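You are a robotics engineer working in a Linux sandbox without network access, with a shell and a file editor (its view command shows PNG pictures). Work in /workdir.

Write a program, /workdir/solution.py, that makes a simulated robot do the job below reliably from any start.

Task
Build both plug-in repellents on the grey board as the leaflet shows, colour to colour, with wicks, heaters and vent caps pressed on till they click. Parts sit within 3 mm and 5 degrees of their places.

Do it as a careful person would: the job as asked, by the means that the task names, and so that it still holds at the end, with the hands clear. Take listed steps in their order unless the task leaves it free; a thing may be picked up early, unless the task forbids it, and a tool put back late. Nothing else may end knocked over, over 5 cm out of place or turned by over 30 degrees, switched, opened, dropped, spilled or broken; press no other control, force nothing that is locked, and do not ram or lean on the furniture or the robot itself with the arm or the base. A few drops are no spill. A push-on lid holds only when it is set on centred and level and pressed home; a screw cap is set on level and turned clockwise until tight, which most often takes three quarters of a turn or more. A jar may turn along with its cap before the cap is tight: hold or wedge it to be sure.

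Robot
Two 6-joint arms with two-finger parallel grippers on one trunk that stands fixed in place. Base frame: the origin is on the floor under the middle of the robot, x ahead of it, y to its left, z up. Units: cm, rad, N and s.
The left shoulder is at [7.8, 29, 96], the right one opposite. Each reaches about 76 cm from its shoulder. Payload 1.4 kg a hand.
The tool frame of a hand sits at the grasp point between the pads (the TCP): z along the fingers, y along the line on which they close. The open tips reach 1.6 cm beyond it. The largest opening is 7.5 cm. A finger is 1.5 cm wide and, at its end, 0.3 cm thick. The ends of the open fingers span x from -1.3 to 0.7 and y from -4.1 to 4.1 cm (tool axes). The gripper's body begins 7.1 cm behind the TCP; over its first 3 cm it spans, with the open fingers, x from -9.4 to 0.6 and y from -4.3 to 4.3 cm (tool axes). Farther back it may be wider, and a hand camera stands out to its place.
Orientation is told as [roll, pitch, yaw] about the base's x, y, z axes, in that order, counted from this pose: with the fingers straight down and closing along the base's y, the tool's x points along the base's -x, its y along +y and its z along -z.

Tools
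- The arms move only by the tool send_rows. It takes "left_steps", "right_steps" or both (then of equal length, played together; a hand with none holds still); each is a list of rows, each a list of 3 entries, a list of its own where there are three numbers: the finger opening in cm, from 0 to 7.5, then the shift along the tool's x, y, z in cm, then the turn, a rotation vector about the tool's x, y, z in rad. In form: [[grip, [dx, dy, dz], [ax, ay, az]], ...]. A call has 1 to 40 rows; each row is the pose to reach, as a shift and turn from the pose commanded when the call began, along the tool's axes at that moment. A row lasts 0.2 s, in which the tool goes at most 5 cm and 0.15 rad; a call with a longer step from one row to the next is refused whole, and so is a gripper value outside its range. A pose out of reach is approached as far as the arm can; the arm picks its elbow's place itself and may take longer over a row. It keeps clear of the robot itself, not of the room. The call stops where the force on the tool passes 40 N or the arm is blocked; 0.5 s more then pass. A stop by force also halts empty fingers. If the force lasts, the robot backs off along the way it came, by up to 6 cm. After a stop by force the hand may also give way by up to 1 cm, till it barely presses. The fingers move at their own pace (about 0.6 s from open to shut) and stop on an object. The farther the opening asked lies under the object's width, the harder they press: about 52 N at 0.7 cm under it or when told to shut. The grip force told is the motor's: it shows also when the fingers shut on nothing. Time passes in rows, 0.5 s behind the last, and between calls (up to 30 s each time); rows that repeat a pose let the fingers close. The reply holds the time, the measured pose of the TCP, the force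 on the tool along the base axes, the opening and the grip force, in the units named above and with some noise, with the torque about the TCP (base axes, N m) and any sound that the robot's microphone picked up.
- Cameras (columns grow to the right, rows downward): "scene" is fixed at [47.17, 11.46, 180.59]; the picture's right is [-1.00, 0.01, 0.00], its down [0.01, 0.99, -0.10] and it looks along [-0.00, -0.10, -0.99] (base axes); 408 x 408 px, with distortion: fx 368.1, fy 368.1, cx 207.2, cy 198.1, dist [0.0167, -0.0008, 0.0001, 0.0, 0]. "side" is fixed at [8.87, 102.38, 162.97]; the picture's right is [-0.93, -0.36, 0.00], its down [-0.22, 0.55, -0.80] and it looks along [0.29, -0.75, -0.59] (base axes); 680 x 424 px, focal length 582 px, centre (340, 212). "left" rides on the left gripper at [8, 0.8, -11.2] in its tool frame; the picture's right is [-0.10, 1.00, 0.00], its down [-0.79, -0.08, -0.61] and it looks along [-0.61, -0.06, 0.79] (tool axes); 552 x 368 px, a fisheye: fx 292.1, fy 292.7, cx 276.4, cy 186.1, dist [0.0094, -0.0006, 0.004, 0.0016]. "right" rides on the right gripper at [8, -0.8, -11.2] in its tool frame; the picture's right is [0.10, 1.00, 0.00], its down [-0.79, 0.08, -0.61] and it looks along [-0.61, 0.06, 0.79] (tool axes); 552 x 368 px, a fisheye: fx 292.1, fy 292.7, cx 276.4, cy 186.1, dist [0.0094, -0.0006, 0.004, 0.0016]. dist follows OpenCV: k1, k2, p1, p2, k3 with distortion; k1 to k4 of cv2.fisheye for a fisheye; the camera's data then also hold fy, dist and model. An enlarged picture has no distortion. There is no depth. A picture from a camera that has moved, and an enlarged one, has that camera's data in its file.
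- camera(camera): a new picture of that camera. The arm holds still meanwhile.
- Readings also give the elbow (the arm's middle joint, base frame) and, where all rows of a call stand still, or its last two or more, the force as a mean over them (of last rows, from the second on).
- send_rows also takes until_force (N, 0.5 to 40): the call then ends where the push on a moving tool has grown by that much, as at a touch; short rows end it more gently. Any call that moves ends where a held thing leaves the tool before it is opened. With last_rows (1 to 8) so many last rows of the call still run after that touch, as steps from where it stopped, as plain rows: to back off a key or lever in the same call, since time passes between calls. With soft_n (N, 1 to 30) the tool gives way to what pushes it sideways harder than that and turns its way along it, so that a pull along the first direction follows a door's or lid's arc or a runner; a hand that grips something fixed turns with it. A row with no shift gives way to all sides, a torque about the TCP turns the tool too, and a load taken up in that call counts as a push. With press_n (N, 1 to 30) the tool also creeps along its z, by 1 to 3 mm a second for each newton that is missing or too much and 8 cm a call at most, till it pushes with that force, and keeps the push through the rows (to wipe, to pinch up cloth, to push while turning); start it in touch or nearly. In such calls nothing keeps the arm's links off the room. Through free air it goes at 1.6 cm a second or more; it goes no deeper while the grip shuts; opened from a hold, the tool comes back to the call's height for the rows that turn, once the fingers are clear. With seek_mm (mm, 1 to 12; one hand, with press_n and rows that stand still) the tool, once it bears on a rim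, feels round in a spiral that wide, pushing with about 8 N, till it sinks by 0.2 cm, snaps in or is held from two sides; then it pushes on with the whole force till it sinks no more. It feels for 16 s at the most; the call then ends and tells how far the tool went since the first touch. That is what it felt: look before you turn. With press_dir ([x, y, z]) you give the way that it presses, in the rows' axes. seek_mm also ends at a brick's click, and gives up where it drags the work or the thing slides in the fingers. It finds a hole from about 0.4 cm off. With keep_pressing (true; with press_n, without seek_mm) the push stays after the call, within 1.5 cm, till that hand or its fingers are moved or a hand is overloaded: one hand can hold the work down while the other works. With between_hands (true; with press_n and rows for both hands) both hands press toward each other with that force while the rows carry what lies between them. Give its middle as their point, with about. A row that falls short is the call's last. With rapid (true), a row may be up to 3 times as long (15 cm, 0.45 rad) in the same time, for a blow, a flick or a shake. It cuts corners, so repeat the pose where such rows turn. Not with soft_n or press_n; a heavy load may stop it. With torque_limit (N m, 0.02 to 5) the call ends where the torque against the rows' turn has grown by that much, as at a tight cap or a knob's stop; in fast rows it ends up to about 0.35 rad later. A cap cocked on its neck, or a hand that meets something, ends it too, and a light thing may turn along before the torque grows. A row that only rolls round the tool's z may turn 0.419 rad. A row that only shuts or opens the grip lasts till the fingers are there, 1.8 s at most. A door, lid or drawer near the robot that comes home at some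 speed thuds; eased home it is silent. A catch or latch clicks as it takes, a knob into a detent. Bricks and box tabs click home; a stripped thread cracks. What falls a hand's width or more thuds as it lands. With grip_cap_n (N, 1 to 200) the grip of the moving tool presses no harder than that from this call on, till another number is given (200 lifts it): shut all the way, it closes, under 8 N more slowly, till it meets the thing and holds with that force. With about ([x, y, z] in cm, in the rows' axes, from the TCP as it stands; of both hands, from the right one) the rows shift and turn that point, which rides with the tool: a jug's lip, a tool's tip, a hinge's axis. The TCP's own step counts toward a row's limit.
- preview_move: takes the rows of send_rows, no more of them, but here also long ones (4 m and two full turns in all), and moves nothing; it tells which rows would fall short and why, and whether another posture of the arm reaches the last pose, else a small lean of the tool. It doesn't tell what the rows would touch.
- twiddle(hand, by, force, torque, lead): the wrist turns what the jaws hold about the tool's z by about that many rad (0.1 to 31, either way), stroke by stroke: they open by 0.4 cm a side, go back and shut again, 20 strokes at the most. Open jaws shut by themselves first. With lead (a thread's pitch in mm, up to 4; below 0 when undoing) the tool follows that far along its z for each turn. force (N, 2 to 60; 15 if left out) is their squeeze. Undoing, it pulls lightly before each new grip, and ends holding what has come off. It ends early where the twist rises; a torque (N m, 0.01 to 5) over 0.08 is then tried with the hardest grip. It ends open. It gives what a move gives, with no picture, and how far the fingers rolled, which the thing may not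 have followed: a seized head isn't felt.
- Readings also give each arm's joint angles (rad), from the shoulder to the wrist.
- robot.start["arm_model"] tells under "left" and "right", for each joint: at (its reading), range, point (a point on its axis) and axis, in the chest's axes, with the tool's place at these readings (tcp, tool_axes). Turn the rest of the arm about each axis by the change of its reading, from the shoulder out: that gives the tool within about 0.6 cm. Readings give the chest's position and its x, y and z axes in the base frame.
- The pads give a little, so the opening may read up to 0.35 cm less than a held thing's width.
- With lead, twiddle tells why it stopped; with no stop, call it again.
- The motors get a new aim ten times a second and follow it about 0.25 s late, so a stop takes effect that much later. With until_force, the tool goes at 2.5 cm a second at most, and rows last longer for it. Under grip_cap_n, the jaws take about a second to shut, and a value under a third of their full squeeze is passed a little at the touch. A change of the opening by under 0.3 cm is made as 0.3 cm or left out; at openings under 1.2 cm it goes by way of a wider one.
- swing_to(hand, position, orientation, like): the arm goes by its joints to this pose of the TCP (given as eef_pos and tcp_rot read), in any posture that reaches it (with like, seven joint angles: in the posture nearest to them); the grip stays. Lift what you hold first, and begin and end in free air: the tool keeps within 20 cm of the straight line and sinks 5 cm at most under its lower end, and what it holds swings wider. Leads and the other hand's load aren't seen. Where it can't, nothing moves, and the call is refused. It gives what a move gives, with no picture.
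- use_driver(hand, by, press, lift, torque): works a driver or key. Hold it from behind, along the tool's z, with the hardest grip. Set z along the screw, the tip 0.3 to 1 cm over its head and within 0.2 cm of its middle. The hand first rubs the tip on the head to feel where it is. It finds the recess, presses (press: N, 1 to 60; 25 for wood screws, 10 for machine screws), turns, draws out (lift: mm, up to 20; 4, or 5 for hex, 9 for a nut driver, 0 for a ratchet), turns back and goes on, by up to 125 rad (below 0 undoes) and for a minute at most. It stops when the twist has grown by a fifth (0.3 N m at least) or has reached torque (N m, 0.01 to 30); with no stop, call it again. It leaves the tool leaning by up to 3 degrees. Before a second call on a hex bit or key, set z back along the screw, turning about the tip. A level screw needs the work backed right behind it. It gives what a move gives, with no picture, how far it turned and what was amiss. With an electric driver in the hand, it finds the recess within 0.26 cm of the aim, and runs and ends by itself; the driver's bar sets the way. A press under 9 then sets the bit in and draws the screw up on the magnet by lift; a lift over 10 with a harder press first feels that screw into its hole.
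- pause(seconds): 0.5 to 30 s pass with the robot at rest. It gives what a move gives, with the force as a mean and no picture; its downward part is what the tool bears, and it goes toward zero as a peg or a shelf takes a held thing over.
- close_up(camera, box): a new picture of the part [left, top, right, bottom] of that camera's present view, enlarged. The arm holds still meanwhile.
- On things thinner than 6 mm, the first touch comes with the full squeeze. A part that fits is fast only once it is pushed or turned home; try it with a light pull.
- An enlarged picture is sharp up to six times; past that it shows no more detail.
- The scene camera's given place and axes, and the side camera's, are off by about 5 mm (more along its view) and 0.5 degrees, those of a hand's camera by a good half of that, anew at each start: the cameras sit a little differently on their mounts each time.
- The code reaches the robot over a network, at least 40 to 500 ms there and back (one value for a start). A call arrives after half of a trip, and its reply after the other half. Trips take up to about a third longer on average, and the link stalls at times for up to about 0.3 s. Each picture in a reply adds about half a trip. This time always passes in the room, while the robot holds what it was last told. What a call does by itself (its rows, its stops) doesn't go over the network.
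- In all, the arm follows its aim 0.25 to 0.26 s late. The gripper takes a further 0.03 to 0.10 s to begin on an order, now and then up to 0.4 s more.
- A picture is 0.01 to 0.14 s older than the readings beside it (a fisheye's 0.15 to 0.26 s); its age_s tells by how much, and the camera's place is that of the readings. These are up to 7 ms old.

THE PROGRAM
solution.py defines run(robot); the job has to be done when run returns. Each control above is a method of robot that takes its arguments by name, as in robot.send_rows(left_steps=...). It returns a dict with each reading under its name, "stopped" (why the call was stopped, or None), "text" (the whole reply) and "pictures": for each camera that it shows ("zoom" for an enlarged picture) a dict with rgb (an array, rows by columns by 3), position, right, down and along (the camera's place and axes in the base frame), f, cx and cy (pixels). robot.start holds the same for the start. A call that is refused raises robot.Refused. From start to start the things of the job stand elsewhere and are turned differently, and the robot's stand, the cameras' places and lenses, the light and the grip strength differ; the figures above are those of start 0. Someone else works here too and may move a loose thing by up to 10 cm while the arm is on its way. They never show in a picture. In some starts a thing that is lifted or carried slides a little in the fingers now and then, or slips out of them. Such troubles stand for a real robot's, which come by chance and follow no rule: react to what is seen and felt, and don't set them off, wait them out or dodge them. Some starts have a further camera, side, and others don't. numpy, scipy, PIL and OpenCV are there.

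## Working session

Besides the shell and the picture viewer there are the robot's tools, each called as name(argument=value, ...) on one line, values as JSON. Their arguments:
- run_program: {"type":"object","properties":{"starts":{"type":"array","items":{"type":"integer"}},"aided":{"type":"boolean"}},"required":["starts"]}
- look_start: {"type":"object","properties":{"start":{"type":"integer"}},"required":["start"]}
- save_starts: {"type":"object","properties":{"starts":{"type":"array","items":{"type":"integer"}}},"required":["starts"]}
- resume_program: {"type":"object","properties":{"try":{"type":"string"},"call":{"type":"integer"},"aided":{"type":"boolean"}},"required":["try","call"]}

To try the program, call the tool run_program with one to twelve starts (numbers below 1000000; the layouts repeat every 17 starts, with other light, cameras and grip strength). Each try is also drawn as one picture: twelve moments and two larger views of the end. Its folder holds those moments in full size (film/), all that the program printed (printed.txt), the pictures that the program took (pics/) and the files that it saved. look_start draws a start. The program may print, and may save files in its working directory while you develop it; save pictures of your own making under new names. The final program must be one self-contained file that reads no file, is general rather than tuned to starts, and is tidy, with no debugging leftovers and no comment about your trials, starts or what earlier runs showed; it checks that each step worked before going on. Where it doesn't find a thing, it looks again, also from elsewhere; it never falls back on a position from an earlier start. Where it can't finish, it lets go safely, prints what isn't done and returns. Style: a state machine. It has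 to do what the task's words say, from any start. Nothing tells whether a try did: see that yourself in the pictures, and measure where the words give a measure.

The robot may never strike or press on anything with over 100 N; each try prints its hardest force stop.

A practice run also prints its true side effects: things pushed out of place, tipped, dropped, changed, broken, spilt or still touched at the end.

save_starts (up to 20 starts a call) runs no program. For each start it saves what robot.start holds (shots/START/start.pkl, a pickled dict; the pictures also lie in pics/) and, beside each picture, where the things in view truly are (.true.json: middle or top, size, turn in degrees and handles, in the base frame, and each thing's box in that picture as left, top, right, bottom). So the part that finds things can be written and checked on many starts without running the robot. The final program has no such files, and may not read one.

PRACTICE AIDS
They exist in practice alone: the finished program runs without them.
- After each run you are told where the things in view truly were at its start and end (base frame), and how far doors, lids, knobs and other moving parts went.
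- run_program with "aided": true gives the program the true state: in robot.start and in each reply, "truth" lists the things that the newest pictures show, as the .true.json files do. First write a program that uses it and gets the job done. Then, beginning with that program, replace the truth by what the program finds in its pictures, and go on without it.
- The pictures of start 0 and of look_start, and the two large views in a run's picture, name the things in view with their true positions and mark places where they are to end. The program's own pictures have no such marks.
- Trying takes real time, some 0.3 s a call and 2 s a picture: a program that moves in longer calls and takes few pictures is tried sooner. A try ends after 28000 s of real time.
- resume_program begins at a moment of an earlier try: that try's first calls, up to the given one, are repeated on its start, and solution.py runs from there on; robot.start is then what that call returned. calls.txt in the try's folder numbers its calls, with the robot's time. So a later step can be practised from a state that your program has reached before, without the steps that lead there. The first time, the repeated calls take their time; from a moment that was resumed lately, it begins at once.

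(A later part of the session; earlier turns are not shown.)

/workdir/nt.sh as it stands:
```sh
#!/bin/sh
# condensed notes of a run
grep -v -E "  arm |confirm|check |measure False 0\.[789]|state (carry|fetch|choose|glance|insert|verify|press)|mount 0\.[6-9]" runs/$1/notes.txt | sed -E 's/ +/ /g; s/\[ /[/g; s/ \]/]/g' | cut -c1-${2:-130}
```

run_program(starts=[93,129,96,115,69,70,75,80])

```text
start 93: the program ran to its end; ended at 576 s after 270 calls; force stops 0; side effects: none; picture: runs/025_start93/film.png
truly, at the start (base frame, cm): repellent board middle [47.7, 7.8, 77.2], turned 132.0 degrees; refill bottle middle [61.7, 20.9, 76.7], turned 22.0 degrees; refill bottle middle [46.9, -27.1, 76.7], turned 153.0 degrees; wick plug middle [58.6, 31.3, 75.1], turned 7.0 degrees; orange heater middle [74.5, 22.7, 79.7], turned -137.0 degrees; orange vent cap middle [75.6, 43.5, 74.8], turned 86.0 degrees; wick plug middle [64.6, 12.6, 75.1], turned -161.0 degrees; blue heater middle [43.6, -7.9, 79.7], turned -133.0 degrees; blue vent cap middle [29.4, 5.0, 74.8], turned 145.0 degrees; parts block middle [41.3, -5.7, 76.3], turned -133.0 degrees; pink gift box lid flap middle [10.0, -31.5, 74.1], turned to 0.0 degrees (shut 90.0, open 0.0)
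truly, at the end (base frame, cm): repellent board middle [47.7, 7.8, 77.2], turned 132.0 degrees; refill bottle middle [52.9, 5.1, 77.9], turned 61.0 degrees; refill bottle middle [45.6, 13.3, 77.9], turned -177.0 degrees; wick plug middle [52.9, 5.1, 79.4], turned 70.0 degrees; orange heater middle [51.2, 3.6, 81.4], turned 131.0 degrees; orange vent cap middle [52.8, 5.0, 84.3], turned 56.0 degrees; wick plug middle [45.6, 13.3, 79.4], turned 73.0 degrees; blue heater middle [43.9, 11.8, 81.4], turned 132.0 degrees; blue vent cap middle [45.5, 13.3, 84.3], turned 171.0 degrees; leaflet middle [11.4, -65.1, 87.3], turned -135.0 degrees; pink gift box right back ear middle [5.1, -52.3, 74.1], turned to 0.0 degrees (shut 90.0, open 0.0); pink gift box right lid wing middle [11.2, -44.8, 74.1], turned to 0.0 degrees (shut 90.0, open 0.0); pink gift box back wall middle [-2.9, -44.3, 74.1], turned to -0.0 degrees (shut 90.0, open 0.0); pink gift box right side middle [-1.8, -59.2, 74.1], turned to 0.0 degrees (shut 90.0, open 0.0); pink gift box lid middle [3.7, -37.7, 74.1], turned to 0.0 degrees (shut 90.0, open 0.0); pink gift box middle [-9.8, -51.2, 74.1], turned -45.0 degrees
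truly, parts that move: pink gift box lid flap turns from 90 (shut) to 0 (open) degrees: 0 at the start, 0 to 0 on the way, 0 at the end; pink gift box front wall turns from 90 (shut) to 0 (open) degrees: -0 at the start, -0 to -0 on the way, -0 at the end; pink gift box left side turns from 90 (shut) to 0 (open) degrees: 0 at the start, 0 to 0 on the way, 0 at the end; pink gift box wall top turns from 90 (shut) to 0 (open) degrees: -0 at the start, -0 to -0 on the way, -0 at the end; pink gift box right back ear turns from 90 (shut) to 0 (open) degrees: 0 at the start, 0 to 0 on the way, 0 at the end; pink gift box right lid wing turns from 90 (shut) to 0 (open) degrees: 0 at the start, 0 to 0 on the way, 0 at the end; pink gift box right side turns from 90 (shut) to 0 (open) degrees: 0 at the start, 0 to 0 on the way, 0 at the end; pink gift box back wall turns from 90 (shut) to 0 (open) degrees: -0 at the start, -0 to -0 on the way, -0 at the end
Trouble: the board is not where it was
Both repellents are built.

start 129: the program ran to its end; ended at 684 s after 317 calls; force stops 0; side effects: none; picture: runs/025_start129/film.png
truly, at the start (base frame, cm): repellent board middle [51.3, 12.4, 77.2], turned -16.0 degrees; refill bottle middle [56.5, 28.1, 76.7], turned 113.0 degrees; refill bottle middle [42.9, -30.4, 76.7], turned -34.0 degrees; wick plug middle [63.2, 34.5, 75.1], turned -173.0 degrees; orange heater middle [71.2, 19.5, 79.7], turned -142.0 degrees; orange vent cap middle [76.3, 30.8, 74.8], turned 162.0 degrees; wick plug middle [33.8, -19.4, 75.1], turned 98.0 degrees; blue heater middle [39.6, -6.1, 79.7], turned -119.0 degrees; blue vent cap middle [22.1, -10.8, 74.8], turned 58.0 degrees; parts block middle [36.8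, -4.5, 76.3], turned -119.0 degrees; pink gift box lid flap middle [10.0, -31.5, 74.1], turned to 0.0 degrees (shut 90.0, open 0.0); pink gift box right lid wing middle [11.2, -44.8, 74.1], turned to 0.0 degrees (shut 90.0, open 0.0)
truly, at the end (base frame, cm): repellent board middle [51.3, 12.4, 77.2], turned -16.0 degrees; refill bottle middle [45.5, 11.9, 77.9], turned 18.0 degrees; refill bottle middle [56.0, 9.0, 77.9], turned 17.0 degrees; wick plug middle [45.5, 11.9, 79.4], turned -111.0 degrees; orange heater middle [46.1, 14.2, 81.4], turned -15.0 degrees; orange vent cap middle [45.5, 12.0, 84.3], turned 151.0 degrees; wick plug middle [56.0, 9.0, 79.4], turned -136.0 degrees; blue heater middle [56.7, 11.1, 81.4], turned -15.0 degrees; blue vent cap middle [56.1, 9.0, 84.3], turned -71.0 degrees; leaflet middle [11.4, -65.1, 87.3], turned -135.0 degrees; pink gift box right back ear middle [5.1, -52.3, 74.1], turned to 0.0 degrees (shut 90.0, open 0.0); pink gift box right lid wing middle [11.2, -44.8, 74.1], turned to 0.0 degrees (shut 90.0, open 0.0); pink gift box back wall middle [-2.8, -44.3, 74.1], turned to -0.0 degrees (shut 90.0, open 0.0); pink gift box right side middle [-1.8, -59.2, 74.1], turned to 0.0 degrees (shut 90.0, open 0.0); pink gift box lid middle [3.7, -37.7, 74.1], turned to 0.0 degrees (shut 90.0, open 0.0); pink gift box middle [-9.8, -51.2, 74.1], turned -45.0 degrees
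truly, parts that move: pink gift box lid flap turns from 90 (shut) to 0 (open) degrees: 0 at the start, 0 to 0 on the way, 0 at the end; pink gift box right lid wing turns from 90 (shut) to 0 (open) degrees: 0 at the start, 0 to 0 on the way, 0 at the end; pink gift box right back ear turns from 90 (shut) to 0 (open) degrees: 0 at the start, 0 to 0 on the way, 0 at the end; pink gift box right side turns from 90 (shut) to 0 (open) degrees: 0 at the start, 0 to 0 on the way, 0 at the end; pink gift box front wall turns from 90 (shut) to 0 (open) degrees: -0 at the start, -0 to -0 on the way, -0 at the end; pink gift box back wall turns from 90 (shut) to 0 (open) degrees: -0 at the start, -0 to -0 on the way, -0 at the end; pink gift box lid turns from 90 (shut) to 0 (open) degrees: 0 at the start, 0 to 0 on the way, 0 at the end
Trouble: the wick is not where it was
Trouble: the block is not where it was
Both repellents are built.

start 96: the program ran to its end; ended at 568 s after 226 calls; force stops 0; side effects: none; picture: runs/025_start96/film.png
truly, at the start (base frame, cm): repellent board middle [49.8, 13.5, 77.2], turned 117.0 degrees; refill bottle middle [71.1, 29.4, 76.7], turned -127.0 degrees; refill bottle middle [47.0, -23.2, 76.7], turned -6.0 degrees; wick plug middle [77.5, 21.1, 75.1], turned 134.0 degrees; orange heater middle [69.7, 17.3, 79.7], turned -141.0 degrees; orange vent cap middle [72.3, 39.1, 74.8], turned -130.0 degrees; wick plug middle [26.9, 3.2, 75.1], turned 131.0 degrees; blue heater middle [38.5, -3.1, 79.7], turned -126.0 degrees; blue vent cap middle [30.2, -11.2, 74.8], turned 94.0 degrees; parts block middle [35.9, -1.3, 76.3], turned -126.0 degrees; pink gift box lid flap middle [10.0, -31.5, 74.1],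 turned to 0.0 degrees (shut 90.0, open 0.0); leaflet middle [69.9, -6.3, 87.3], turned -135.0 degrees
truly, at the end (base frame, cm): repellent board middle [49.8, 13.5, 77.2], turned 117.0 degrees; refill bottle middle [48.9, 19.2, 77.9], turned -124.0 degrees; refill bottle middle [54.2, 9.6, 77.9], turned 76.0 degrees; wick plug middle [77.5, 21.1, 75.1], turned 134.0 degrees; orange heater middle [66.1, 17.9, 79.7], turned -140.0 degrees; orange vent cap middle [72.3, 39.1, 74.8], turned -130.0 degrees; wick plug middle [48.9, 19.2, 79.4], turned -63.0 degrees; blue heater middle [38.5, -3.1, 79.7], turned -126.0 degrees; blue vent cap middle [30.2, -11.2, 74.8], turned 94.0 degrees; leaflet middle [11.4, -65.1, 87.3], turned -135.0 degrees; pink gift box right back ear middle [5.1, -52.3, 74.1], turned to 0.0 degrees (shut 90.0, open 0.0); pink gift box right lid wing middle [11.2, -44.8, 74.1], turned to 0.0 degrees (shut 90.0, open 0.0); pink gift box back wall middle [-2.9, -44.3, 74.1], turned to -0.0 degrees (shut 90.0, open 0.0); pink gift box right side middle [-1.8, -59.2, 74.1], turned to 0.0 degrees (shut 90.0, open 0.0); pink gift box lid middle [3.7, -37.7, 74.1], turned to 0.0 degrees (shut 90.0, open 0.0); pink gift box middle [-9.8, -51.2, 74.1], turned -45.0 degrees
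truly, parts that move: pink gift box lid flap turns from 90 (shut) to 0 (open) degrees: 0 at the start, 0 to 0 on the way, 0 at the end; pink gift box right lid wing turns from 90 (shut) to 0 (open) degrees: 0 at the start, 0 to 0 on the way, 0 at the end; pink gift box right side turns from 90 (shut) to 0 (open) degrees: 0 at the start, 0 to 0 on the way, 0 at the end; pink gift box right front ear turns from 90 (shut) to 0 (open) degrees: -0 at the start, -0 to -0 on the way, -0 at the end; pink gift box front wall turns from 90 (shut) to 0 (open) degrees: -0 at the start, -0 to -0 on the way, -0 at the end; pink gift box right back ear turns from 90 (shut) to 0 (open) degrees: 0 at the start, 0 to 0 on the way, 0 at the end; pink gift box back wall turns from 90 (shut) to 0 (open) degrees: -0 at the start, -0 to -0 on the way, -0 at the end; pink gift box lid turns from 90 (shut) to 0 (open) degrees: 0 at the start, 0 to 0 on the way, 0 at the end
Trouble: the right arm has no clear way
Trouble: the wick is not where it was
Trouble: the wick slipped in the fingers
Trouble: the wick slipped in the fingers
Trouble: the wick slipped in the fingers
Trouble: the board is not where it was
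Trouble: the left arm has no clear way
Trouble: the left arm has no clear way
Trouble: the left arm has no clear way
Trouble: the left arm has no clear way
Trouble: the left arm has no clear way
Trouble: the left arm has no clear way
Trouble: the left arm has no clear way
Not done: orange wick, orange heater, blue heater, orange cap, blue cap

start 115: the program ran to its end; ended at 628 s after 292 calls; force stops 0; side effects: none; picture: runs/025_start115/film.png
truly, at the start (base frame, cm): repellent board middle [53.9, 5.1, 77.2], turned -137.0 degrees; refill bottle middle [47.0, 20.3, 76.7], turned -162.0 degrees; refill bottle middle [44.4, -26.5, 76.7], turned -156.0 degrees; wick plug middle [42.3, 8.4, 75.1], turned 21.0 degrees; orange heater middle [69.8, 20.2, 79.7], turned -144.0 degrees; orange vent cap middle [80.5, 33.4, 74.8], turned 148.0 degrees; wick plug middle [32.5, -14.0, 75.1], turned 19.0 degrees; blue heater middle [44.0, -7.2, 79.7], turned -135.0 degrees; blue vent cap middle [29.8, -3.7, 74.8], turned 153.0 degrees; parts block middle [41.7, -4.9, 76.3], turned -135.0 degrees; pink gift box lid flap middle [10.0, -31.5, 74.1], turned to 0.0 degrees (shut 90.0, open 0.0); pink gift box right lid wing middle [11.2, -44.8, 74.1], turned to 0.0 degrees (shut 90.0, open 0.0); leaflet middle [69.8, -6.2, 87.3], turned -133.0 degrees; pink gift box lid middle [3.7, -37.7, 74.1], turned to 0.0 degrees (shut 90.0, open 0.0)
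truly, at the end (base frame, cm): repellent board middle [53.9, 5.1, 77.2], turned -136.0 degrees; refill bottle middle [56.4, 10.3, 77.9], turned 160.0 degrees; refill bottle middle [48.6, 2.6, 77.9], turned -11.0 degrees; wick plug middle [48.6, 2.6, 79.4], turned 151.0 degrees; orange heater middle [58.0, 8.7, 81.4], turned -136.0 degrees; orange vent cap middle [56.4, 10.2, 84.3], turned 149.0 degrees; wick plug middle [56.4, 10.3, 79.4], turned 127.0 degrees; blue heater middle [50.0, 1.1, 81.4], turned -137.0 degrees; blue vent cap middle [48.5, 2.7, 84.3], turned 166.0 degrees; leaflet middle [11.4, -65.1, 87.3], turned -135.0 degrees; pink gift box right back ear middle [5.1, -52.3, 74.1], turned to 0.0 degrees (shut 90.0, open 0.0); pink gift box right side middle [-1.8, -59.2, 74.1], turned to 0.0 degrees (shut 90.0, open 0.0); pink gift box right lid wing middle [11.2, -44.8, 74.1], turned to 0.0 degrees (shut 90.0, open 0.0); pink gift box back wall middle [-2.9, -44.3, 74.1], turned to -0.0 degrees (shut 90.0, open 0.0); pink gift box lid middle [3.7, -37.7, 74.1], turned to 0.0 degrees (shut 90.0, open 0.0); pink gift box middle [-9.8, -51.2, 74.1], turned -45.0 degrees
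truly, parts that move: pink gift box lid flap turns from 90 (shut) to 0 (open) degrees: 0 at the start, 0 to 0 on the way, 0 at the end; pink gift box right lid wing turns from 90 (shut) to 0 (open) degrees: 0 at the start, 0 to 0 on the way, 0 at the end; pink gift box lid turns from 90 (shut) to 0 (open) degrees: 0 at the start, 0 to 0 on the way, 0 at the end; pink gift box right side turns from 90 (shut) to 0 (open) degrees: 0 at the start, 0 to 0 on the way, 0 at the end; pink gift box right back ear turns from 90 (shut) to 0 (open) degrees: 0 at the start, 0 to 0 on the way, 0 at the end; pink gift box back wall turns from 90 (shut) to 0 (open) degrees: -0 at the start, -0 to -0 on the way, -0 at the end
Trouble: the bottle is not where it was
Trouble: the bottle slipped in the fingers
Trouble: the bottle slipped in the fingers
Trouble: the heater does not go in
Both repellents are built.

start 69: the program ran to its end; ended at 307 s after 158 calls; force stops 0; side effects: none; picture: runs/025_start69/film.png
truly, at the start (base frame, cm): repellent board middle [53.5, 15.6, 77.2], turned -92.0 degrees; refill bottle middle [43.3, 54.4, 76.7], turned 77.0 degrees; refill bottle middle [37.0, 19.3, 76.7], turned -115.0 degrees; wick plug middle [37.8, 29.8, 75.1], turned 42.0 degrees; orange heater middle [55.5, 33.4, 79.7], turned -90.0 degrees; orange vent cap middle [51.2, 43.1, 74.8], turned -133.0 degrees; wick plug middle [54.5, -25.8, 75.1], turned -142.0 degrees; blue heater middle [56.3, -2.5, 79.7], turned -85.0 degrees; blue vent cap middle [38.6, 7.9, 74.8], turned -50.0 degrees; parts block middle [52.3, 33.4, 76.3], turned -90.0 degrees; parts block middle [53.1, -2.8, 76.3], turned -85.0 degrees
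truly, at the end (base frame, cm): repellent board middle [53.5, 15.6, 77.2], turned -92.0 degrees; refill bottle middle [51.8, 21.2, 77.9], turned 44.0 degrees; refill bottle middle [51.4, 10.1, 77.9], turned -97.0 degrees; wick plug middle [51.8, 21.2, 79.4], turned -118.0 degrees; orange heater middle [55.5, 33.4, 79.7], turned -90.0 degrees; orange vent cap middle [51.2, 43.1, 74.8], turned -133.0 degrees; wick plug middle [44.3, -7.7, 75.2], turned 31.0 degrees; blue heater middle [56.3, -2.5, 79.7], turned -85.0 degrees; blue vent cap middle [38.6, 7.9, 74.8], turned -50.0 degrees
truly, parts that move: pink gift box lid flap turns from 90 (shut) to 0 (open) degrees: 0 at the start, 0 to 0 on the way, 0 at the end; pink gift box right lid wing turns from 90 (shut) to 0 (open) degrees: 0 at the start, 0 to 0 on the way, 0 at the end; pink gift box lid turns from 90 (shut) to 0 (open) degrees: 0 at the start, 0 to 0 on the way, 0 at the end; pink gift box left lid wing turns from 90 (shut) to 0 (open) degrees: 0 at the start, 0 to 0 on the way, 0 at the end; pink gift box right back ear turns from 90 (shut) to 0 (open) degrees: 0 at the start, 0 to 0 on the way, 0 at the end; pink gift box back wall turns from 90 (shut) to 0 (open) degrees: -0 at the start, -0 to -0 on the way, -0 at the end
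Trouble: the wick slipped in the fingers
Trouble: the wick is not where it was
Trouble: the wick is not where it was
Trouble: the wick is not where it was
Trouble: the wick is not where it was
Trouble: the wick is not where it was
Trouble: the wick is not where it was
Not done: blue wick, orange heater, blue heater, orange cap, blue cap

start 70: the program ran to its end; ended at 361 s after 218 calls; force stops 0; side effects: none; picture: runs/025_start70/film.png
truly, at the start (base frame, cm): repellent board middle [44.3, 5.0, 77.2], turned -90.0 degrees; refill bottle middle [33.9, 19.4, 76.7], turned -159.0 degrees; refill bottle middle [54.5, -26.0, 76.7], turned 179.0 degrees; wick plug middle [30.0, -7.5, 75.1], turned -121.0 degrees; orange heater middle [45.5, 28.2, 79.7], turned -93.0 degrees; orange vent cap middle [51.1, 36.1, 74.8], turned -68.0 degrees; wick plug middle [44.9, -24.9, 75.1], turned 175.0 degrees; blue heater middle [46.4, -16.3, 79.7], turned -98.0 degrees; blue vent cap middle [27.2, 3.5, 74.8], turned -151.0 degrees; pink gift box lid flap middle [39.3, -55.2, 74.1], turned to 0.0 degrees (shut 90.0, open 0.0); pink gift box left lid wing middle [29.0, -63.8, 74.1], turned to 0.0 degrees (shut 90.0, open 0.0); parts block middle [42.3, 28.4, 76.3], turned -93.0 degrees; pink gift box lid middle [39.3, -64.0, 74.1], turned to 0.0 degrees (shut 90.0, open 0.0); pink gift box left back ear middle [28.0, -73.4, 74.1], turned to 0.0 degrees (shut 90.0, open 0.0); leaflet middle [63.6, 2.3, 87.3], turned -89.0 degrees; parts block middle [43.3, -15.8, 76.3], turned -98.0 degrees
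truly, at the end (base frame, cm): repellent board middle [44.2, 5.0, 77.2], turned -90.0 degrees; refill bottle middle [42.3, 10.6, 77.9], turned -130.0 degrees; refill bottle middle [42.4, -0.4, 77.9], turned -163.0 degrees; wick plug middle [42.3, 10.6, 79.4], turned -139.0 degrees; orange heater middle [44.5, 10.5, 81.4], turned -90.0 degrees; orange vent cap middle [42.3, 10.5, 84.3], turned -109.0 degrees; wick plug middle [42.4, -0.4, 79.4], turned -163.0 degrees; blue heater middle [44.5, -0.5, 81.4], turned -90.0 degrees; blue vent cap middle [42.3, -0.5, 84.3], turned -121.0 degrees
truly, parts that move: pink gift box lid flap turns from 90 (shut) to 0 (open) degrees: 0 at the start, 0 to 0 on the way, 0 at the end; pink gift box left lid wing turns from 90 (shut) to 0 (open) degrees: 0 at the start, 0 to 0 on the way, 0 at the end; pink gift box lid turns from 90 (shut) to 0 (open) degrees: 0 at the start, 0 to 0 on the way, 0 at the end; pink gift box left back ear turns from 90 (shut) to 0 (open) degrees: 0 at the start, 0 to 0 on the way, 0 at the end; pink gift box right lid wing turns from 90 (shut) to 0 (open) degrees: 0 at the start, 0 to 0 on the way, 0 at the end; pink gift box back wall turns from 90 (shut) to 0 (open) degrees: -0 at the start, -0 to -0 on the way, -0 at the end
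Both repellents are built.

start 75: the program ran to its end; ended at 368 s after 212 calls; force stops 0; side effects: none; picture: runs/025_start75/film.png
truly, at the start (base frame, cm): repellent board middle [57.3, 0.4, 77.2], turned -77.0 degrees; refill bottle middle [50.4, 32.8, 76.7], turned -42.0 degrees; refill bottle middle [42.8, -10.5, 76.7], turned -66.0 degrees; wick plug middle [42.6, 3.8, 75.1], turned -122.0 degrees; orange heater middle [57.5, 19.0, 79.7], turned -90.0 degrees; orange vent cap middle [66.1, 33.0, 74.8], turned -25.0 degrees; wick plug middle [44.7, -26.0, 75.1], turned 145.0 degrees; blue heater middle [61.9, -19.6, 79.7], turned -80.0 degrees; blue vent cap middle [55.0, -31.0, 74.8], turned -93.0 degrees; parts block middle [54.3, 19.1, 76.3], turned -90.0 degrees; parts block middle [58.8, -20.1, 76.3], turned -80.0 degrees
truly, at the end (base frame, cm): repellent board middle [57.3, 0.4, 77.2], turned -77.0 degrees; refill bottle middle [54.3, 5.4, 77.9], turned -28.0 degrees; refill bottle middle [56.7, -5.5, 77.9], turned -82.0 degrees; wick plug middle [54.3, 5.4, 79.4], turned -155.0 degrees; orange heater middle [56.3, 5.9, 81.4], turned -77.0 degrees; orange vent cap middle [54.2, 5.4, 84.3], turned -54.0 degrees; wick plug middle [56.7, -5.5, 79.4], turned -170.0 degrees; blue heater middle [58.8, -4.9, 81.4], turned -77.0 degrees; blue vent cap middle [56.6, -5.4, 84.3], turned -69.0 degrees
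truly, parts that move: pink gift box lid flap turns from 90 (shut) to 0 (open) degrees: 0 at the start, 0 to 0 on the way, 0 at the end; pink gift box left lid wing turns from 90 (shut) to 0 (open) degrees: 0 at the start, 0 to 0 on the way, 0 at the end; pink gift box lid turns from 90 (shut) to 0 (open) degrees: 0 at the start, 0 to 0 on the way, 0 at the end; pink gift box right lid wing turns from 90 (shut) to 0 (open) degrees: 0 at the start, 0 to 0 on the way, 0 at the end; pink gift box left back ear turns from 90 (shut) to 0 (open) degrees: 0 at the start, 0 to 0 on the way, 0 at the end
Both repellents are built.

start 80: the program ran to its end; ended at 452 s after 243 calls; force stops 0; side effects: none; picture: runs/025_start80/film.png
truly, at the start (base frame, cm): repellent board middle [55.4, 6.8, 77.2], turned -85.0 degrees; refill bottle middle [57.9, 33.6, 76.7], turned 113.0 degrees; refill bottle middle [36.6, -13.5, 76.7], turned -46.0 degrees; wick plug middle [38.0, 4.9, 75.1], turned -155.0 degrees; orange heater middle [56.4, 24.2, 79.7], turned -95.0 degrees; orange vent cap middle [36.6, 34.2, 74.8], turned -58.0 degrees; wick plug middle [41.6, -5.0, 75.1], turned -20.0 degrees; blue heater middle [55.2, -14.0, 79.7], turned -88.0 degrees; blue vent cap middle [39.7, -31.0, 74.8], turned 148.0 degrees; parts block middle [52.0, -14.1, 76.3], turned -88.0 degrees; parts block middle [53.2, 24.5, 76.3], turned -95.0 degrees
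truly, at the end (base frame, cm): repellent board middle [55.4, 6.8, 77.2], turned -85.0 degrees; refill bottle middle [53.0, 12.1, 77.9], turned 128.0 degrees; refill bottle middle [54.0, 1.1, 77.9], turned 1.0 degrees; wick plug middle [54.0, 1.1, 79.4], turned -16.0 degrees; orange heater middle [55.1, 12.3, 81.4], turned -85.0 degrees; orange vent cap middle [52.9, 12.1, 84.3], turned -76.0 degrees; wick plug middle [53.0, 12.1, 79.4], turned -138.0 degrees; blue heater middle [56.1, 1.3, 81.4], turned -84.0 degrees; blue vent cap middle [54.0, 1.1, 84.3], turned -166.0 degrees
truly, parts that move: pink gift box lid flap turns from 90 (shut) to 0 (open) degrees: 0 at the start, 0 to 0 on the way, 0 at the end; pink gift box left lid wing turns from 90 (shut) to 0 (open) degrees: 0 at the start, 0 to 0 on the way, 0 at the end; pink gift box lid turns from 90 (shut) to 0 (open) degrees: 0 at the start, 0 to 0 on the way, 0 at the end; pink gift box right lid wing turns from 90 (shut) to 0 (open) degrees: 0 at the start, 0 to 0 on the way, 0 at the end; pink gift box left back ear turns from 90 (shut) to 0 (open) degrees: 0 at the start, 0 to 0 on the way, 0 at the end; pink gift box back wall turns from 90 (shut) to 0 (open) degrees: -0 at the start, -0 to -0 on the way, -0 at the end
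Trouble: the wick slipped in the fingers
Trouble: the wick slipped in the fingers
Both repellents are built.
```

```bash
cd /workdir; ./nt.sh 025_start69 200 | sed -n '18,200p'
```

```text
[35 52s 201] sight bottle [0.86] [-0.46 0.09 0.26] [-0.73 -0.47 -0.01]
[37 55s 209] down None [0.01 -0.07 0.13] [0.9 -0.8 0.3]
[38 57s 215] gripped 3.4 27.1 [-0.06 -0.06 -0.08]
[41 61s 235] sight board [0.87] [0.29 -0.14 -0.21] [0.7 0.48 -0.15]
[41 61s 235] held [-0.11 0.02 0.45] [-0.33 0.5 0.24]
[41 61s 235] align [0.02 -0.35 6.62] 0.36
[43 63s 249] sight board [0.84] [0. -0.04 0.02] [-0.07 0.06 -0.08]
[43 63s 249] held [-0.01 -0. 0.02] [0. 0.29 -0.]
[43 63s 249] align [0.06 -0.05 2.02] 0.08
[44 66s 259] lowered False [0.06 0.05 -0.02] [-0.7 0.2 5.4]
[47 69s 273] sight board [0.83] [0.06 0.18 0.1] [-0.09 -0.09 0.22]
[47 69s 273] seated [0.02 -0.09 0.2] [0.01 -0.56 -0.] 0.14
[48 69s 280] choose ('wick', 'orange') [38.17 30.64 75.15] [2.4, 6.3, 2.8, 6.0] ('left', 2.3, True)
[50 76s 303] sight wick [0.91, 0.52] [0.04 0.21 -0.24] [-0.09 0.11 0.13]
[52 80s 311] down None [-0.09 0.01 -0.07] [0.9 -0.1 0.1]
[53 82s 316] gripped 2.2 27.4 [0.05 -0.07 -0.01]
[56 89s 353] sight board [0.91] [-0.08 -0.38 0.08] [0.09 0.28 -0.36]
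[57 89s 358] held [0.05 0.03 0.1] [-0.52 2.24 -1.25]
[57 89s 358] support 0.81 [0.15 -0.03 0.]
[57 89s 358] align [-0.54 -0.1 6.3] 0.67
[59 92s 369] sight board [0.91] [-0.01 -0.02 0.01] [-0.02 -0.06 0.01]
[60 92s 372] held [0.01 0. -0.01] [0.01 0.03 0.02]
[60 92s 372] support 0.84 [0.02 -0.02 0.]
[60 92s 372] align [-0.18 -0.08 5.43] 0.2
[61 95s 385] lowered False [0.09 -0.03 0.93] [0.3 0.7 0.6]
[64 97s 396] sight board [0.91] [0.07 0.16 0.05] [-0.06 0. 0.2]
[64 97s 397] seated [-0.23 -0.14 0.61] [-5.96 1.96 0.] 0.51
[66 104s 417] sight board [0.89] [-0.12 0.26 -0.26] [0.6 0.19 0.27]
[66 104s 417] seated [-0.23 -0.09 0.66] [-5.52 2.38 0.] 0.51
[70 113s 444] touch [0.12 0.04 0.06] [0. -0.07 2.35]
[71 115s 452] push 19 [-0.75 0.23 23.14] [52.36 22.19 82.6] False
[72 117s 461] HEARD snap
[72 117s 461] push 29 [-0.12 -0.3 24.77] [52.06 22.18 82.31] True
[73 118s 467] eased [0.12 0.01 -0.04] [-1.6 -0.7 5.7]
[75 120s 474] sight board [0.87] [0.05 -0.22 0.26] [0.05 -0.27 -0.3]
[75 120s 474] seated [-0.07 0.03 -0.] [-0.04 0.41 0.] 0.08
[76 120s 477] choose ('wick', 'blue') [54.99 -24.79 75.15] [6.0] ('right', 2.3, False)
[80 133s 508] sight wick [0.96, 0.68] [-0.43 -1.05 0.03] [0.08 -0.13 -0.97]
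[82 135s 514] sight wick [0.91] [0.06 0.03 0.06] [0.08 -0.11 0.04]
[84 138s 519] down None [0.07 -0. 0.01] [-1.1 0.6 0.1]
[85 140s 525] gripped 2.21 26.1 [-0.13 0.03 0.02]
[87 144s 541] state set_down
[88 144s 545] measure True 0.67
[88 144s 545] held [0.12 -0. 0.11] [-0. 0.7 0.03]
[90 149s 563] set down [-0.1 0.03 0.64] [-0.27 -0.07 0.47]
[92 152s 570] choose ('wick', 'blue') [39.41 -15.46 75.15] [1.3] ('right', 2.3, True)
[94 154s 580] sight wick [0.74, 0.54] [0.24 -0.42 -0.57] [5.48 0.96 0.32]
[96 156s 585] sight wick [0.93] [-0.05 0.12 -0.36] [6.55 1.2 -0.52]
[98 158s 590] sight wick [0.9] [-0.1 -0.04 -0.2] [0.54 0.1 -0.12]
[100 160s 596] down None [0.01 0.15 -0.11] [-0.6 -0.3 0.3]
[101 162s 602] gripped 2.18 28.2 [-0.16 -0.03 0.04]
[104 169s 632] sight board [0.68] [0.68 -0.29 -2.62] [-9.74 -0.51 -4.19]
[105 169s 640] measure False 0.69
[105 169s 640] held [-1.06 0. -0.35] [0.02 11.74 0.01]
[105 169s 640] support 0.29 [-0.01 0.03 0.]
[105 169s 640] align [2.1 -0.54 9.24] 2.31
[105 169s 640] state replan
[106 178s 671] state set_down
[107 178s 674] measure True 0.65
[107 178s 674] held [0.02 -0.01 -0.04] [-0.04 2.33 -0.14]
[109 183s 692] set down [0.02 -0.02 0.69] [-0.53 0. 1.77]
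[111 186s 701] choose ('wick', 'blue') [39.51 -15.53 75.15] [1.3] ('right', 2.3, True)
[113 188s 708] sight wick [0.91, 0.69] [0.23 -0.23 0.27] [0.17 0.03 0.25]
[115 191s 715] down None [0.03 -0. -0.01] [-0.7 -2. -0.2]
[116 193s 721] gripped 2.21 27.1 [0. -0.17 0.09]
[118 197s 740] HEARD thud
[118 197s 740] TROUBLE the wick slipped in the fingers
[118 197s 740] state recover
[119 199s 745] state survey
[122 204s 765] choose ('wick', 'blue') [46.63 -6.37 85.82] [0.7] ('left', 2.3, True)
[124 212s 785] sight wick [0.18, 0.1] [-0.58 -1.63 3.2] [1.06 0.31 0.62]
[124 212s 785] TROUBLE the wick is not where it was
[124 212s 785] state recover
[125 215s 790] state survey
[128 221s 811] choose ('wick', 'blue') [46.62 -6.37 85.82] [1.0] ('right', 2.3, True)
[130 229s 831] sight wick [0.15, 0.16] [-1.85 -1.11 -0.95] [-0.71 -0.55 178.28]
[130 229s 831] TROUBLE the wick is not where it was
[130 229s 831] state recover
[131 232s 837] state survey
[134 238s 859] choose ('wick', 'blue') [46.62 -6.36 85.82] [1.6] ('left', 2.3, True)
[136 246s 878] sight wick [0.37, 0.21] [0.25 -1.78 2.33] [0.7 0.64 -0.66]
[136 246s 878] TROUBLE the wick is not where it was
[136 246s 878] state recover
[137 249s 883] state survey
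[140 255s 901] choose ('wick', 'blue') [46.62 -6.36 85.82] [1.8] ('right', 2.3, True)
[142 263s 920] sight wick [0.2, 0.24] [-3.61 -0.51 -0.24] [-0.86 0.07 -178.97]
[142 263s 920] TROUBLE the wick is not where it was
[142 263s 920] state recover
[143 266s 925] state survey
[146 272s 946] choose ('wick', 'blue') [46.65 -6.42 85.82] [1.8] ('left', 2.3, True)
[148 280s 962] sight wick [0.07, 0.07] [-0.62 -1.55 3.05] [-0.06 0.04 -0.05]
[148 280s 962] TROUBLE the wick is not where it was
[148 280s 962] state recover
[149 283s 967] state survey
[152 289s 986] choose ('wick', 'blue') [46.63 -6.37 85.82] [1.9] ('left', 2.3, True)
[154 297s 1004] sight wick [0.07, 0.05] [-2.03 1.01 -1.71] [-0.15 -0.23 0.43]
[154 297s 1004] TROUBLE the wick is not where it was
[154 297s 1004] state recover
[155 299s 1009] state survey
[158 306s 1028] state finish
```

```bash
cd /workdir && ./nt.sh 025_start96 170 | grep -v -E "align|support|held|seated" | sed -n '20,200p'
```

```text
[51 79s 349] lowered True [0.5 0.84 1.14] [-0.7 0.2 -0.2]
[52 97s 462] sought [0.72 1.08 0.69] [-0.62 -0.71 7.67] None
[54 98s 473] sight board [0.72] [-0.36 -0.18 -0.29] [-0.85 0.86 -0.1]
[56 100s 487] sight board [0.74] [0.09 0.35 0.25] [0.74 -0.67 0.32]
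[56 100s 488] measure False 0.65
[56 100s 488] measure False 0.58
[56 100s 488] state replan
[56 100s 490] TROUBLE the right arm has no clear way
[56 100s 490] state recover
[58 108s 529] state set_down
[59 108s 531] measure True 0.79
[61 113s 550] set down [0.29 0.31 -0.06] [-0.67 -0.46 3.09]
[63 115s 555] state survey
[66 121s 575] choose ('bottle', 'orange') [39.86 7.59 76.7] [0.6] ('left', 3.5, True)
[68 129s 594] sight bottle [0.86] [-0.43 0.23 0.17] [-0.59 -0.86 -0.01]
[70 132s 600] down None [0.07 0.11 -0.03] [-0.2 0.3 0.3]
[71 133s 605] gripped 3.38 29.6 [-0.11 0.13 0.09]
[74 138s 628] sight board [0.91] [0.59 0.09 -0.04] [1.15 0.59 0.24]
[76 140s 640] sight board [0.93] [-0.11 -0.03 -0.07] [-0.16 -0.09 -0.34]
[77 142s 650] lowered True [0.07 0.04 0.99] [-1.3 0.4 -1.]
[78 160s 739] sought [0.09 0.22 0.8] [-2.64 -0.07 8.14] None
[80 160s 745] sight board [0.91] [0.05 0. 0.07] [-0.01 -0.22 0.11]
[82 162s 755] sight board [0.92] [-0.06 -0.07 -0.02] [-0.02 0.22 -0.16]
[84 163s 762] sight board [0.92] [0.03 -0.1 0.] [-0.09 -0.07 -0.04]
[85 166s 771] lowered False [-0.01 0.07 0.02] [-0.8 0.4 2.]
[88 168s 780] sight board [0.91] [-0.01 0.02 0.15] [0.02 -0.02 -0.01]
[89 168s 798] choose ('wick', 'blue') [27.27 3.5 75.15] [None, 10.8, None, 10.5] ('left', 0.7, False)
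[91 188s 853] sight wick [0.44, 0.37] [-0.52 0.6 0.01] [-1.59 1.36 -0.77]
[91 188s 853] TROUBLE the wick is not where it was
[91 188s 853] state recover
[92 191s 860] state survey
[95 198s 906] choose ('wick', 'blue') [27.26 3.5 75.15] [None, 12.0, None, 11.7] ('left', 0.7, False)
[97 227s 976] sight wick [0.5, 0.39] [-0.47 0.5 -0.04] [-1.61 1.38 -0.94]
[99 231s 987] down None [-0.09 -0.06 0.01] [1.1 0.7 0.6]
[101 234s 997] gripped 0.58 30.9 [0.06 0.07 0.39]
[103 239s 1018] state set_down
[104 239s 1020] measure True 0.91
[106 244s 1038] set down [-0.08 0.02 0.32] [-0.07 0.19 0.38]
[108 246s 1046] state survey
[111 252s 1068] choose ('wick', 'blue') [23.91 -5.1 75.15] [None, 1.7, None, 1.5] ('right', 2.3, True)
[113 262s 1091] sight wick [0.82, 0.73] [-0.48 -0.11 -0.22] [-1.24 -1.37 0.68]
[115 265s 1099] down None [-0.15 0.01 -0.01] [0.1 -0.2 -0.1]
[116 266s 1104] gripped 2.2 25.9 [-0.05 -0.09 0.07]
[118 270s 1120] HEARD thud
[118 270s 1120] TROUBLE the wick slipped in the fingers
[118 270s 1120] state recover
[119 271s 1123] TROUBLE the wick slipped in the fingers
[119 271s 1123] state recover
[120 272s 1126] state survey
[123 278s 1150] choose ('wick', 'blue') [23.64 -4.03 75.15] [None, 1.8, None, 1.6] ('right', 2.3, True)
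[125 289s 1176] sight wick [0.9, 0.7] [0.01 0.07 0.09] [1.3 1.62 0.23]
[127 292s 1184] down None [-0.09 -0.09 0.04] [-1. -0.1 0.1]
[128 294s 1190] gripped 2.2 26.1 [-0.02 -0.17 0.07]
[131 300s 1224] sight board [0.72] [0.76 -0.01 0.31] [0.21 -0.01 -0.06]
[132 300s 1229] measure False 0.62
[132 300s 1230] measure False 0.62
[132 300s 1230] measure False 0.62
[132 300s 1231] measure False 0.33
[132 300s 1232] measure False 0.62
[133 300s 1251] measure True 0.62
[135 307s 1263] sight board [0.76] [0.11 -0.14 0.04] [-0.12 0.11 -0.25]
[136 307s 1267] measure False 0.64
[136 307s 1267] measure False 0.63
[136 307s 1268] measure False 0.63
[136 307s 1269] measure False 0.35
[136 307s 1270] measure False 0.6
[137 307s 1288] measure True 0.64
[139 313s 1299] sight board [0.74] [-0.04 0.04 -0.01] [0.06 0.07 0.16]
[140 313s 1302] measure False 0.59
[140 313s 1303] measure False 0.58
[140 313s 1304] measure False 0.6
[140 313s 1305] measure False 0.6
[140 313s 1306] measure False 0.53
[141 313s 1326] measure True 0.64
[142 321s 1340] TROUBLE the wick slipped in the fingers
[142 321s 1340] state recover
[144 333s 1388] state set_down
[145 333s 1390] measure True 0.75
[147 338s 1407] set down [-0.05 0.02 -0.15] [0.14 -0.21 2.56]
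[149 340s 1415] state survey
[152 345s 1432] choose ('wick', 'orange') [30.03 -20.92 75.15] [None, 1.4, None, 1.5] ('right', 2.3, True)
[154 353s 1451] sight wick [0.73, 0.61] [-1.27 -0.03 -0.11] [-2.9 -4.39 7.11]
[156 355s 1456] sight wick [0.89] [0.2 -0.04 -0.31] [-2.68 -5.52 0.16]
[158 356s 1460] sight wick [0.85] [-0.08 -0.07 -0.21] [0.27 0.56 0.09]
[160 358s 1466] down None [0.08 -0.08 -0.06] [-0.9 -0.4 1.4]
[161 360s 1471] gripped 2.2 25.7 [-0.08 -0. 0.01]
[164 366s 1504] sight board [0.17] [0.68 0.88 0.15] [2.38 4.95 -1.66]
[164 366s 1504] TROUBLE the board is not where it was
[164 366s 1504] state recover
[166 376s 1556] state set_down
[167 376s 1558] measure True 0.61
[169 381s 1578] set down [0.01 0.06 0.06] [-0.39 -0.28 0.61]
[171 384s 1585] state survey
[175 389s 1605] choose ('wick', 'blue') [33.85 -25.8 75.15] [None, 1.8, None, 1.7] ('right', 2.3, True)
[177 396s 1622] sight wick [0.92, 0.67] [-0.28 0.23 0.05] [1.18 8.17 2.39]
[179 398s 1628] sight wick [0.86] [0.11 -0.19 0.19] [0.06 0.65 -0.3]
[181 401s 1634] down None [-0.07 0.04 0.05] [-0.1 0.2 -0.8]
[182 402s 1639] gripped 2.23 31.4 [0. 0.02 0.03]
[185 409s 1672] sight board [0.72] [1.2 -0.38 -0.37] [0.42 0.62 1.73]
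[186 409s 1675] measure False 0.62
[186 409s 1676] measure False 0.6
[186 409s 1677] measure False 0.61
[186 409s 1677] measure False 0.29
[186 409s 1678] measure False 0.46
[187 409s 1692] measure True 0.59
[189 414s 1703] sight board [0.73] [0.02 -0.12 -0.05] [0.09 -0.11 -0.27]
[190 414s 1707] measure False 0.58
[190 414s 1707] measure False 0.56
[190 414s 1708] measure False 0.5
[190 414s 1709] measure False 0.42
[190 414s 1709] measure False 0.48
[191 414s 1722] measure True 0.54
[191 414s 1723] measure True 0.55
[191 414s 1724] measure True 0.55
[191 414s 1726] measure True 0.55
[191 414s 1727] measure True 0.41
[192 426s 1755] lowered False [-0.01 0.09 1.12] [-0.6 -1.1 1.4]
[195 428s 1764] sight board [0.72] [0.09 0.07 0.28] [0.23 -0.27 -0.17]
[198 442s 1796] sight board [0.93] [0.19 -0.31 -0.84] [1.82 -0.18 0.14]
[201 447s 1811] touch [-0.09 -0.09 0.07] [-0.1 0.24 5.08]
[202 449s 1819] HEARD snap
[202 449s 1819] push 19 [1.31 -0.51 18.49] [49.44 19.44 82.61] True
[203 450s 1825] eased [-0.09 -0.06 -0.04] [-2. 0.4 3.3]
[205 452s 1832] sight board [0.89] [0.01 0.04 0.09] [0.05 -0.05 0.07]
[206 452s 1834] choose ('wick', 'orange') [77.87 21.62 75.15] [None] None
[206 452s 1834] state make_room
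[206 452s 1834] drag left 19.6 [68.04 20.26 76.35] [-3.49 0.32 -0.]
[208 455s 1842] sight block [1.0] [0.1 -0.21 -0.2] [-0.42 0.21 0.27]
[210 458s 1848] down None [0.01 0.07 0.06] [0.7 0.5 0.8]
[212 462s 1871] shoved [-3.27 0.43 -0.14] [2.5 -1. -0.3] 5.98 None
[213 463s 1877] shoved [-3.6 0.35 -0.07] [-1.1 -0.1 -1.4] 5.98 None
[215 465s 1883] state survey
[219 471s 1916] choose ('wick', 'orange') [77.87 21.62 75.15] [30.6] ('left', 0.7, False)
[219 471s 1916] state make_room
[219 471s 1917] TROUBLE the left arm has no clear way
[219 471s 1917] state recover
[219 471s 1917] state survey
[220 471s 1964] choose ('wick', 'orange') [77.87 21.62 75.15] [30.6] ('left', 0.7, False)
[220 471s 1964] state make_room
[220 471s 1964] TROUBLE the left arm has no clear way
[220 471s 1964] state recover
[220 471s 1964] state survey
[221 471s 2001] choose ('wick', 'orange') [77.87 21.62 75.15] [30.6] ('left', 0.7, False)
[221 471s 2001] state make_room
[221 471s 2002] TROUBLE the left arm has no clear way
[221 471s 2002] state recover
[221 471s 2002] state survey
[222 471s 2040] choose ('wick', 'orange') [77.87 21.62 75.15] [30.6] ('left', 0.7, False)
[222 471s 2040] state make_room
[222 471s 2041] TROUBLE the left arm has no clear way
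[222 471s 2041] state recover
[222 471s 2041] state survey
[223 471s 2080] choose ('wick', 'orange') [77.87 21.62 75.15] [30.6] ('left', 0.7, False)
[223 471s 2080] state make_room
[223 471s 2081] TROUBLE the left arm has no clear way
[223 471s 2081] state recover
[223 471s 2081] state survey
[224 471s 2126] choose ('wick', 'orange') [77.87 21.62 75.15] [30.6] ('left', 0.7, False)
[224 471s 2126] state make_room
[224 471s 2127] TROUBLE the left arm has no clear way
[224 471s 2127] state recover
[224 471s 2127] state survey
[225 471s 2177] choose ('wick', 'orange') [77.87 21.62 75.15] [30.6] ('left', 0.7, False)
[225 471s 2177] state make_room
[225 471s 2178] TROUBLE the left arm has no clear way
[225 471s 2178] state recover
[225 471s 2178] state survey
[226 471s 2203] state finish
```

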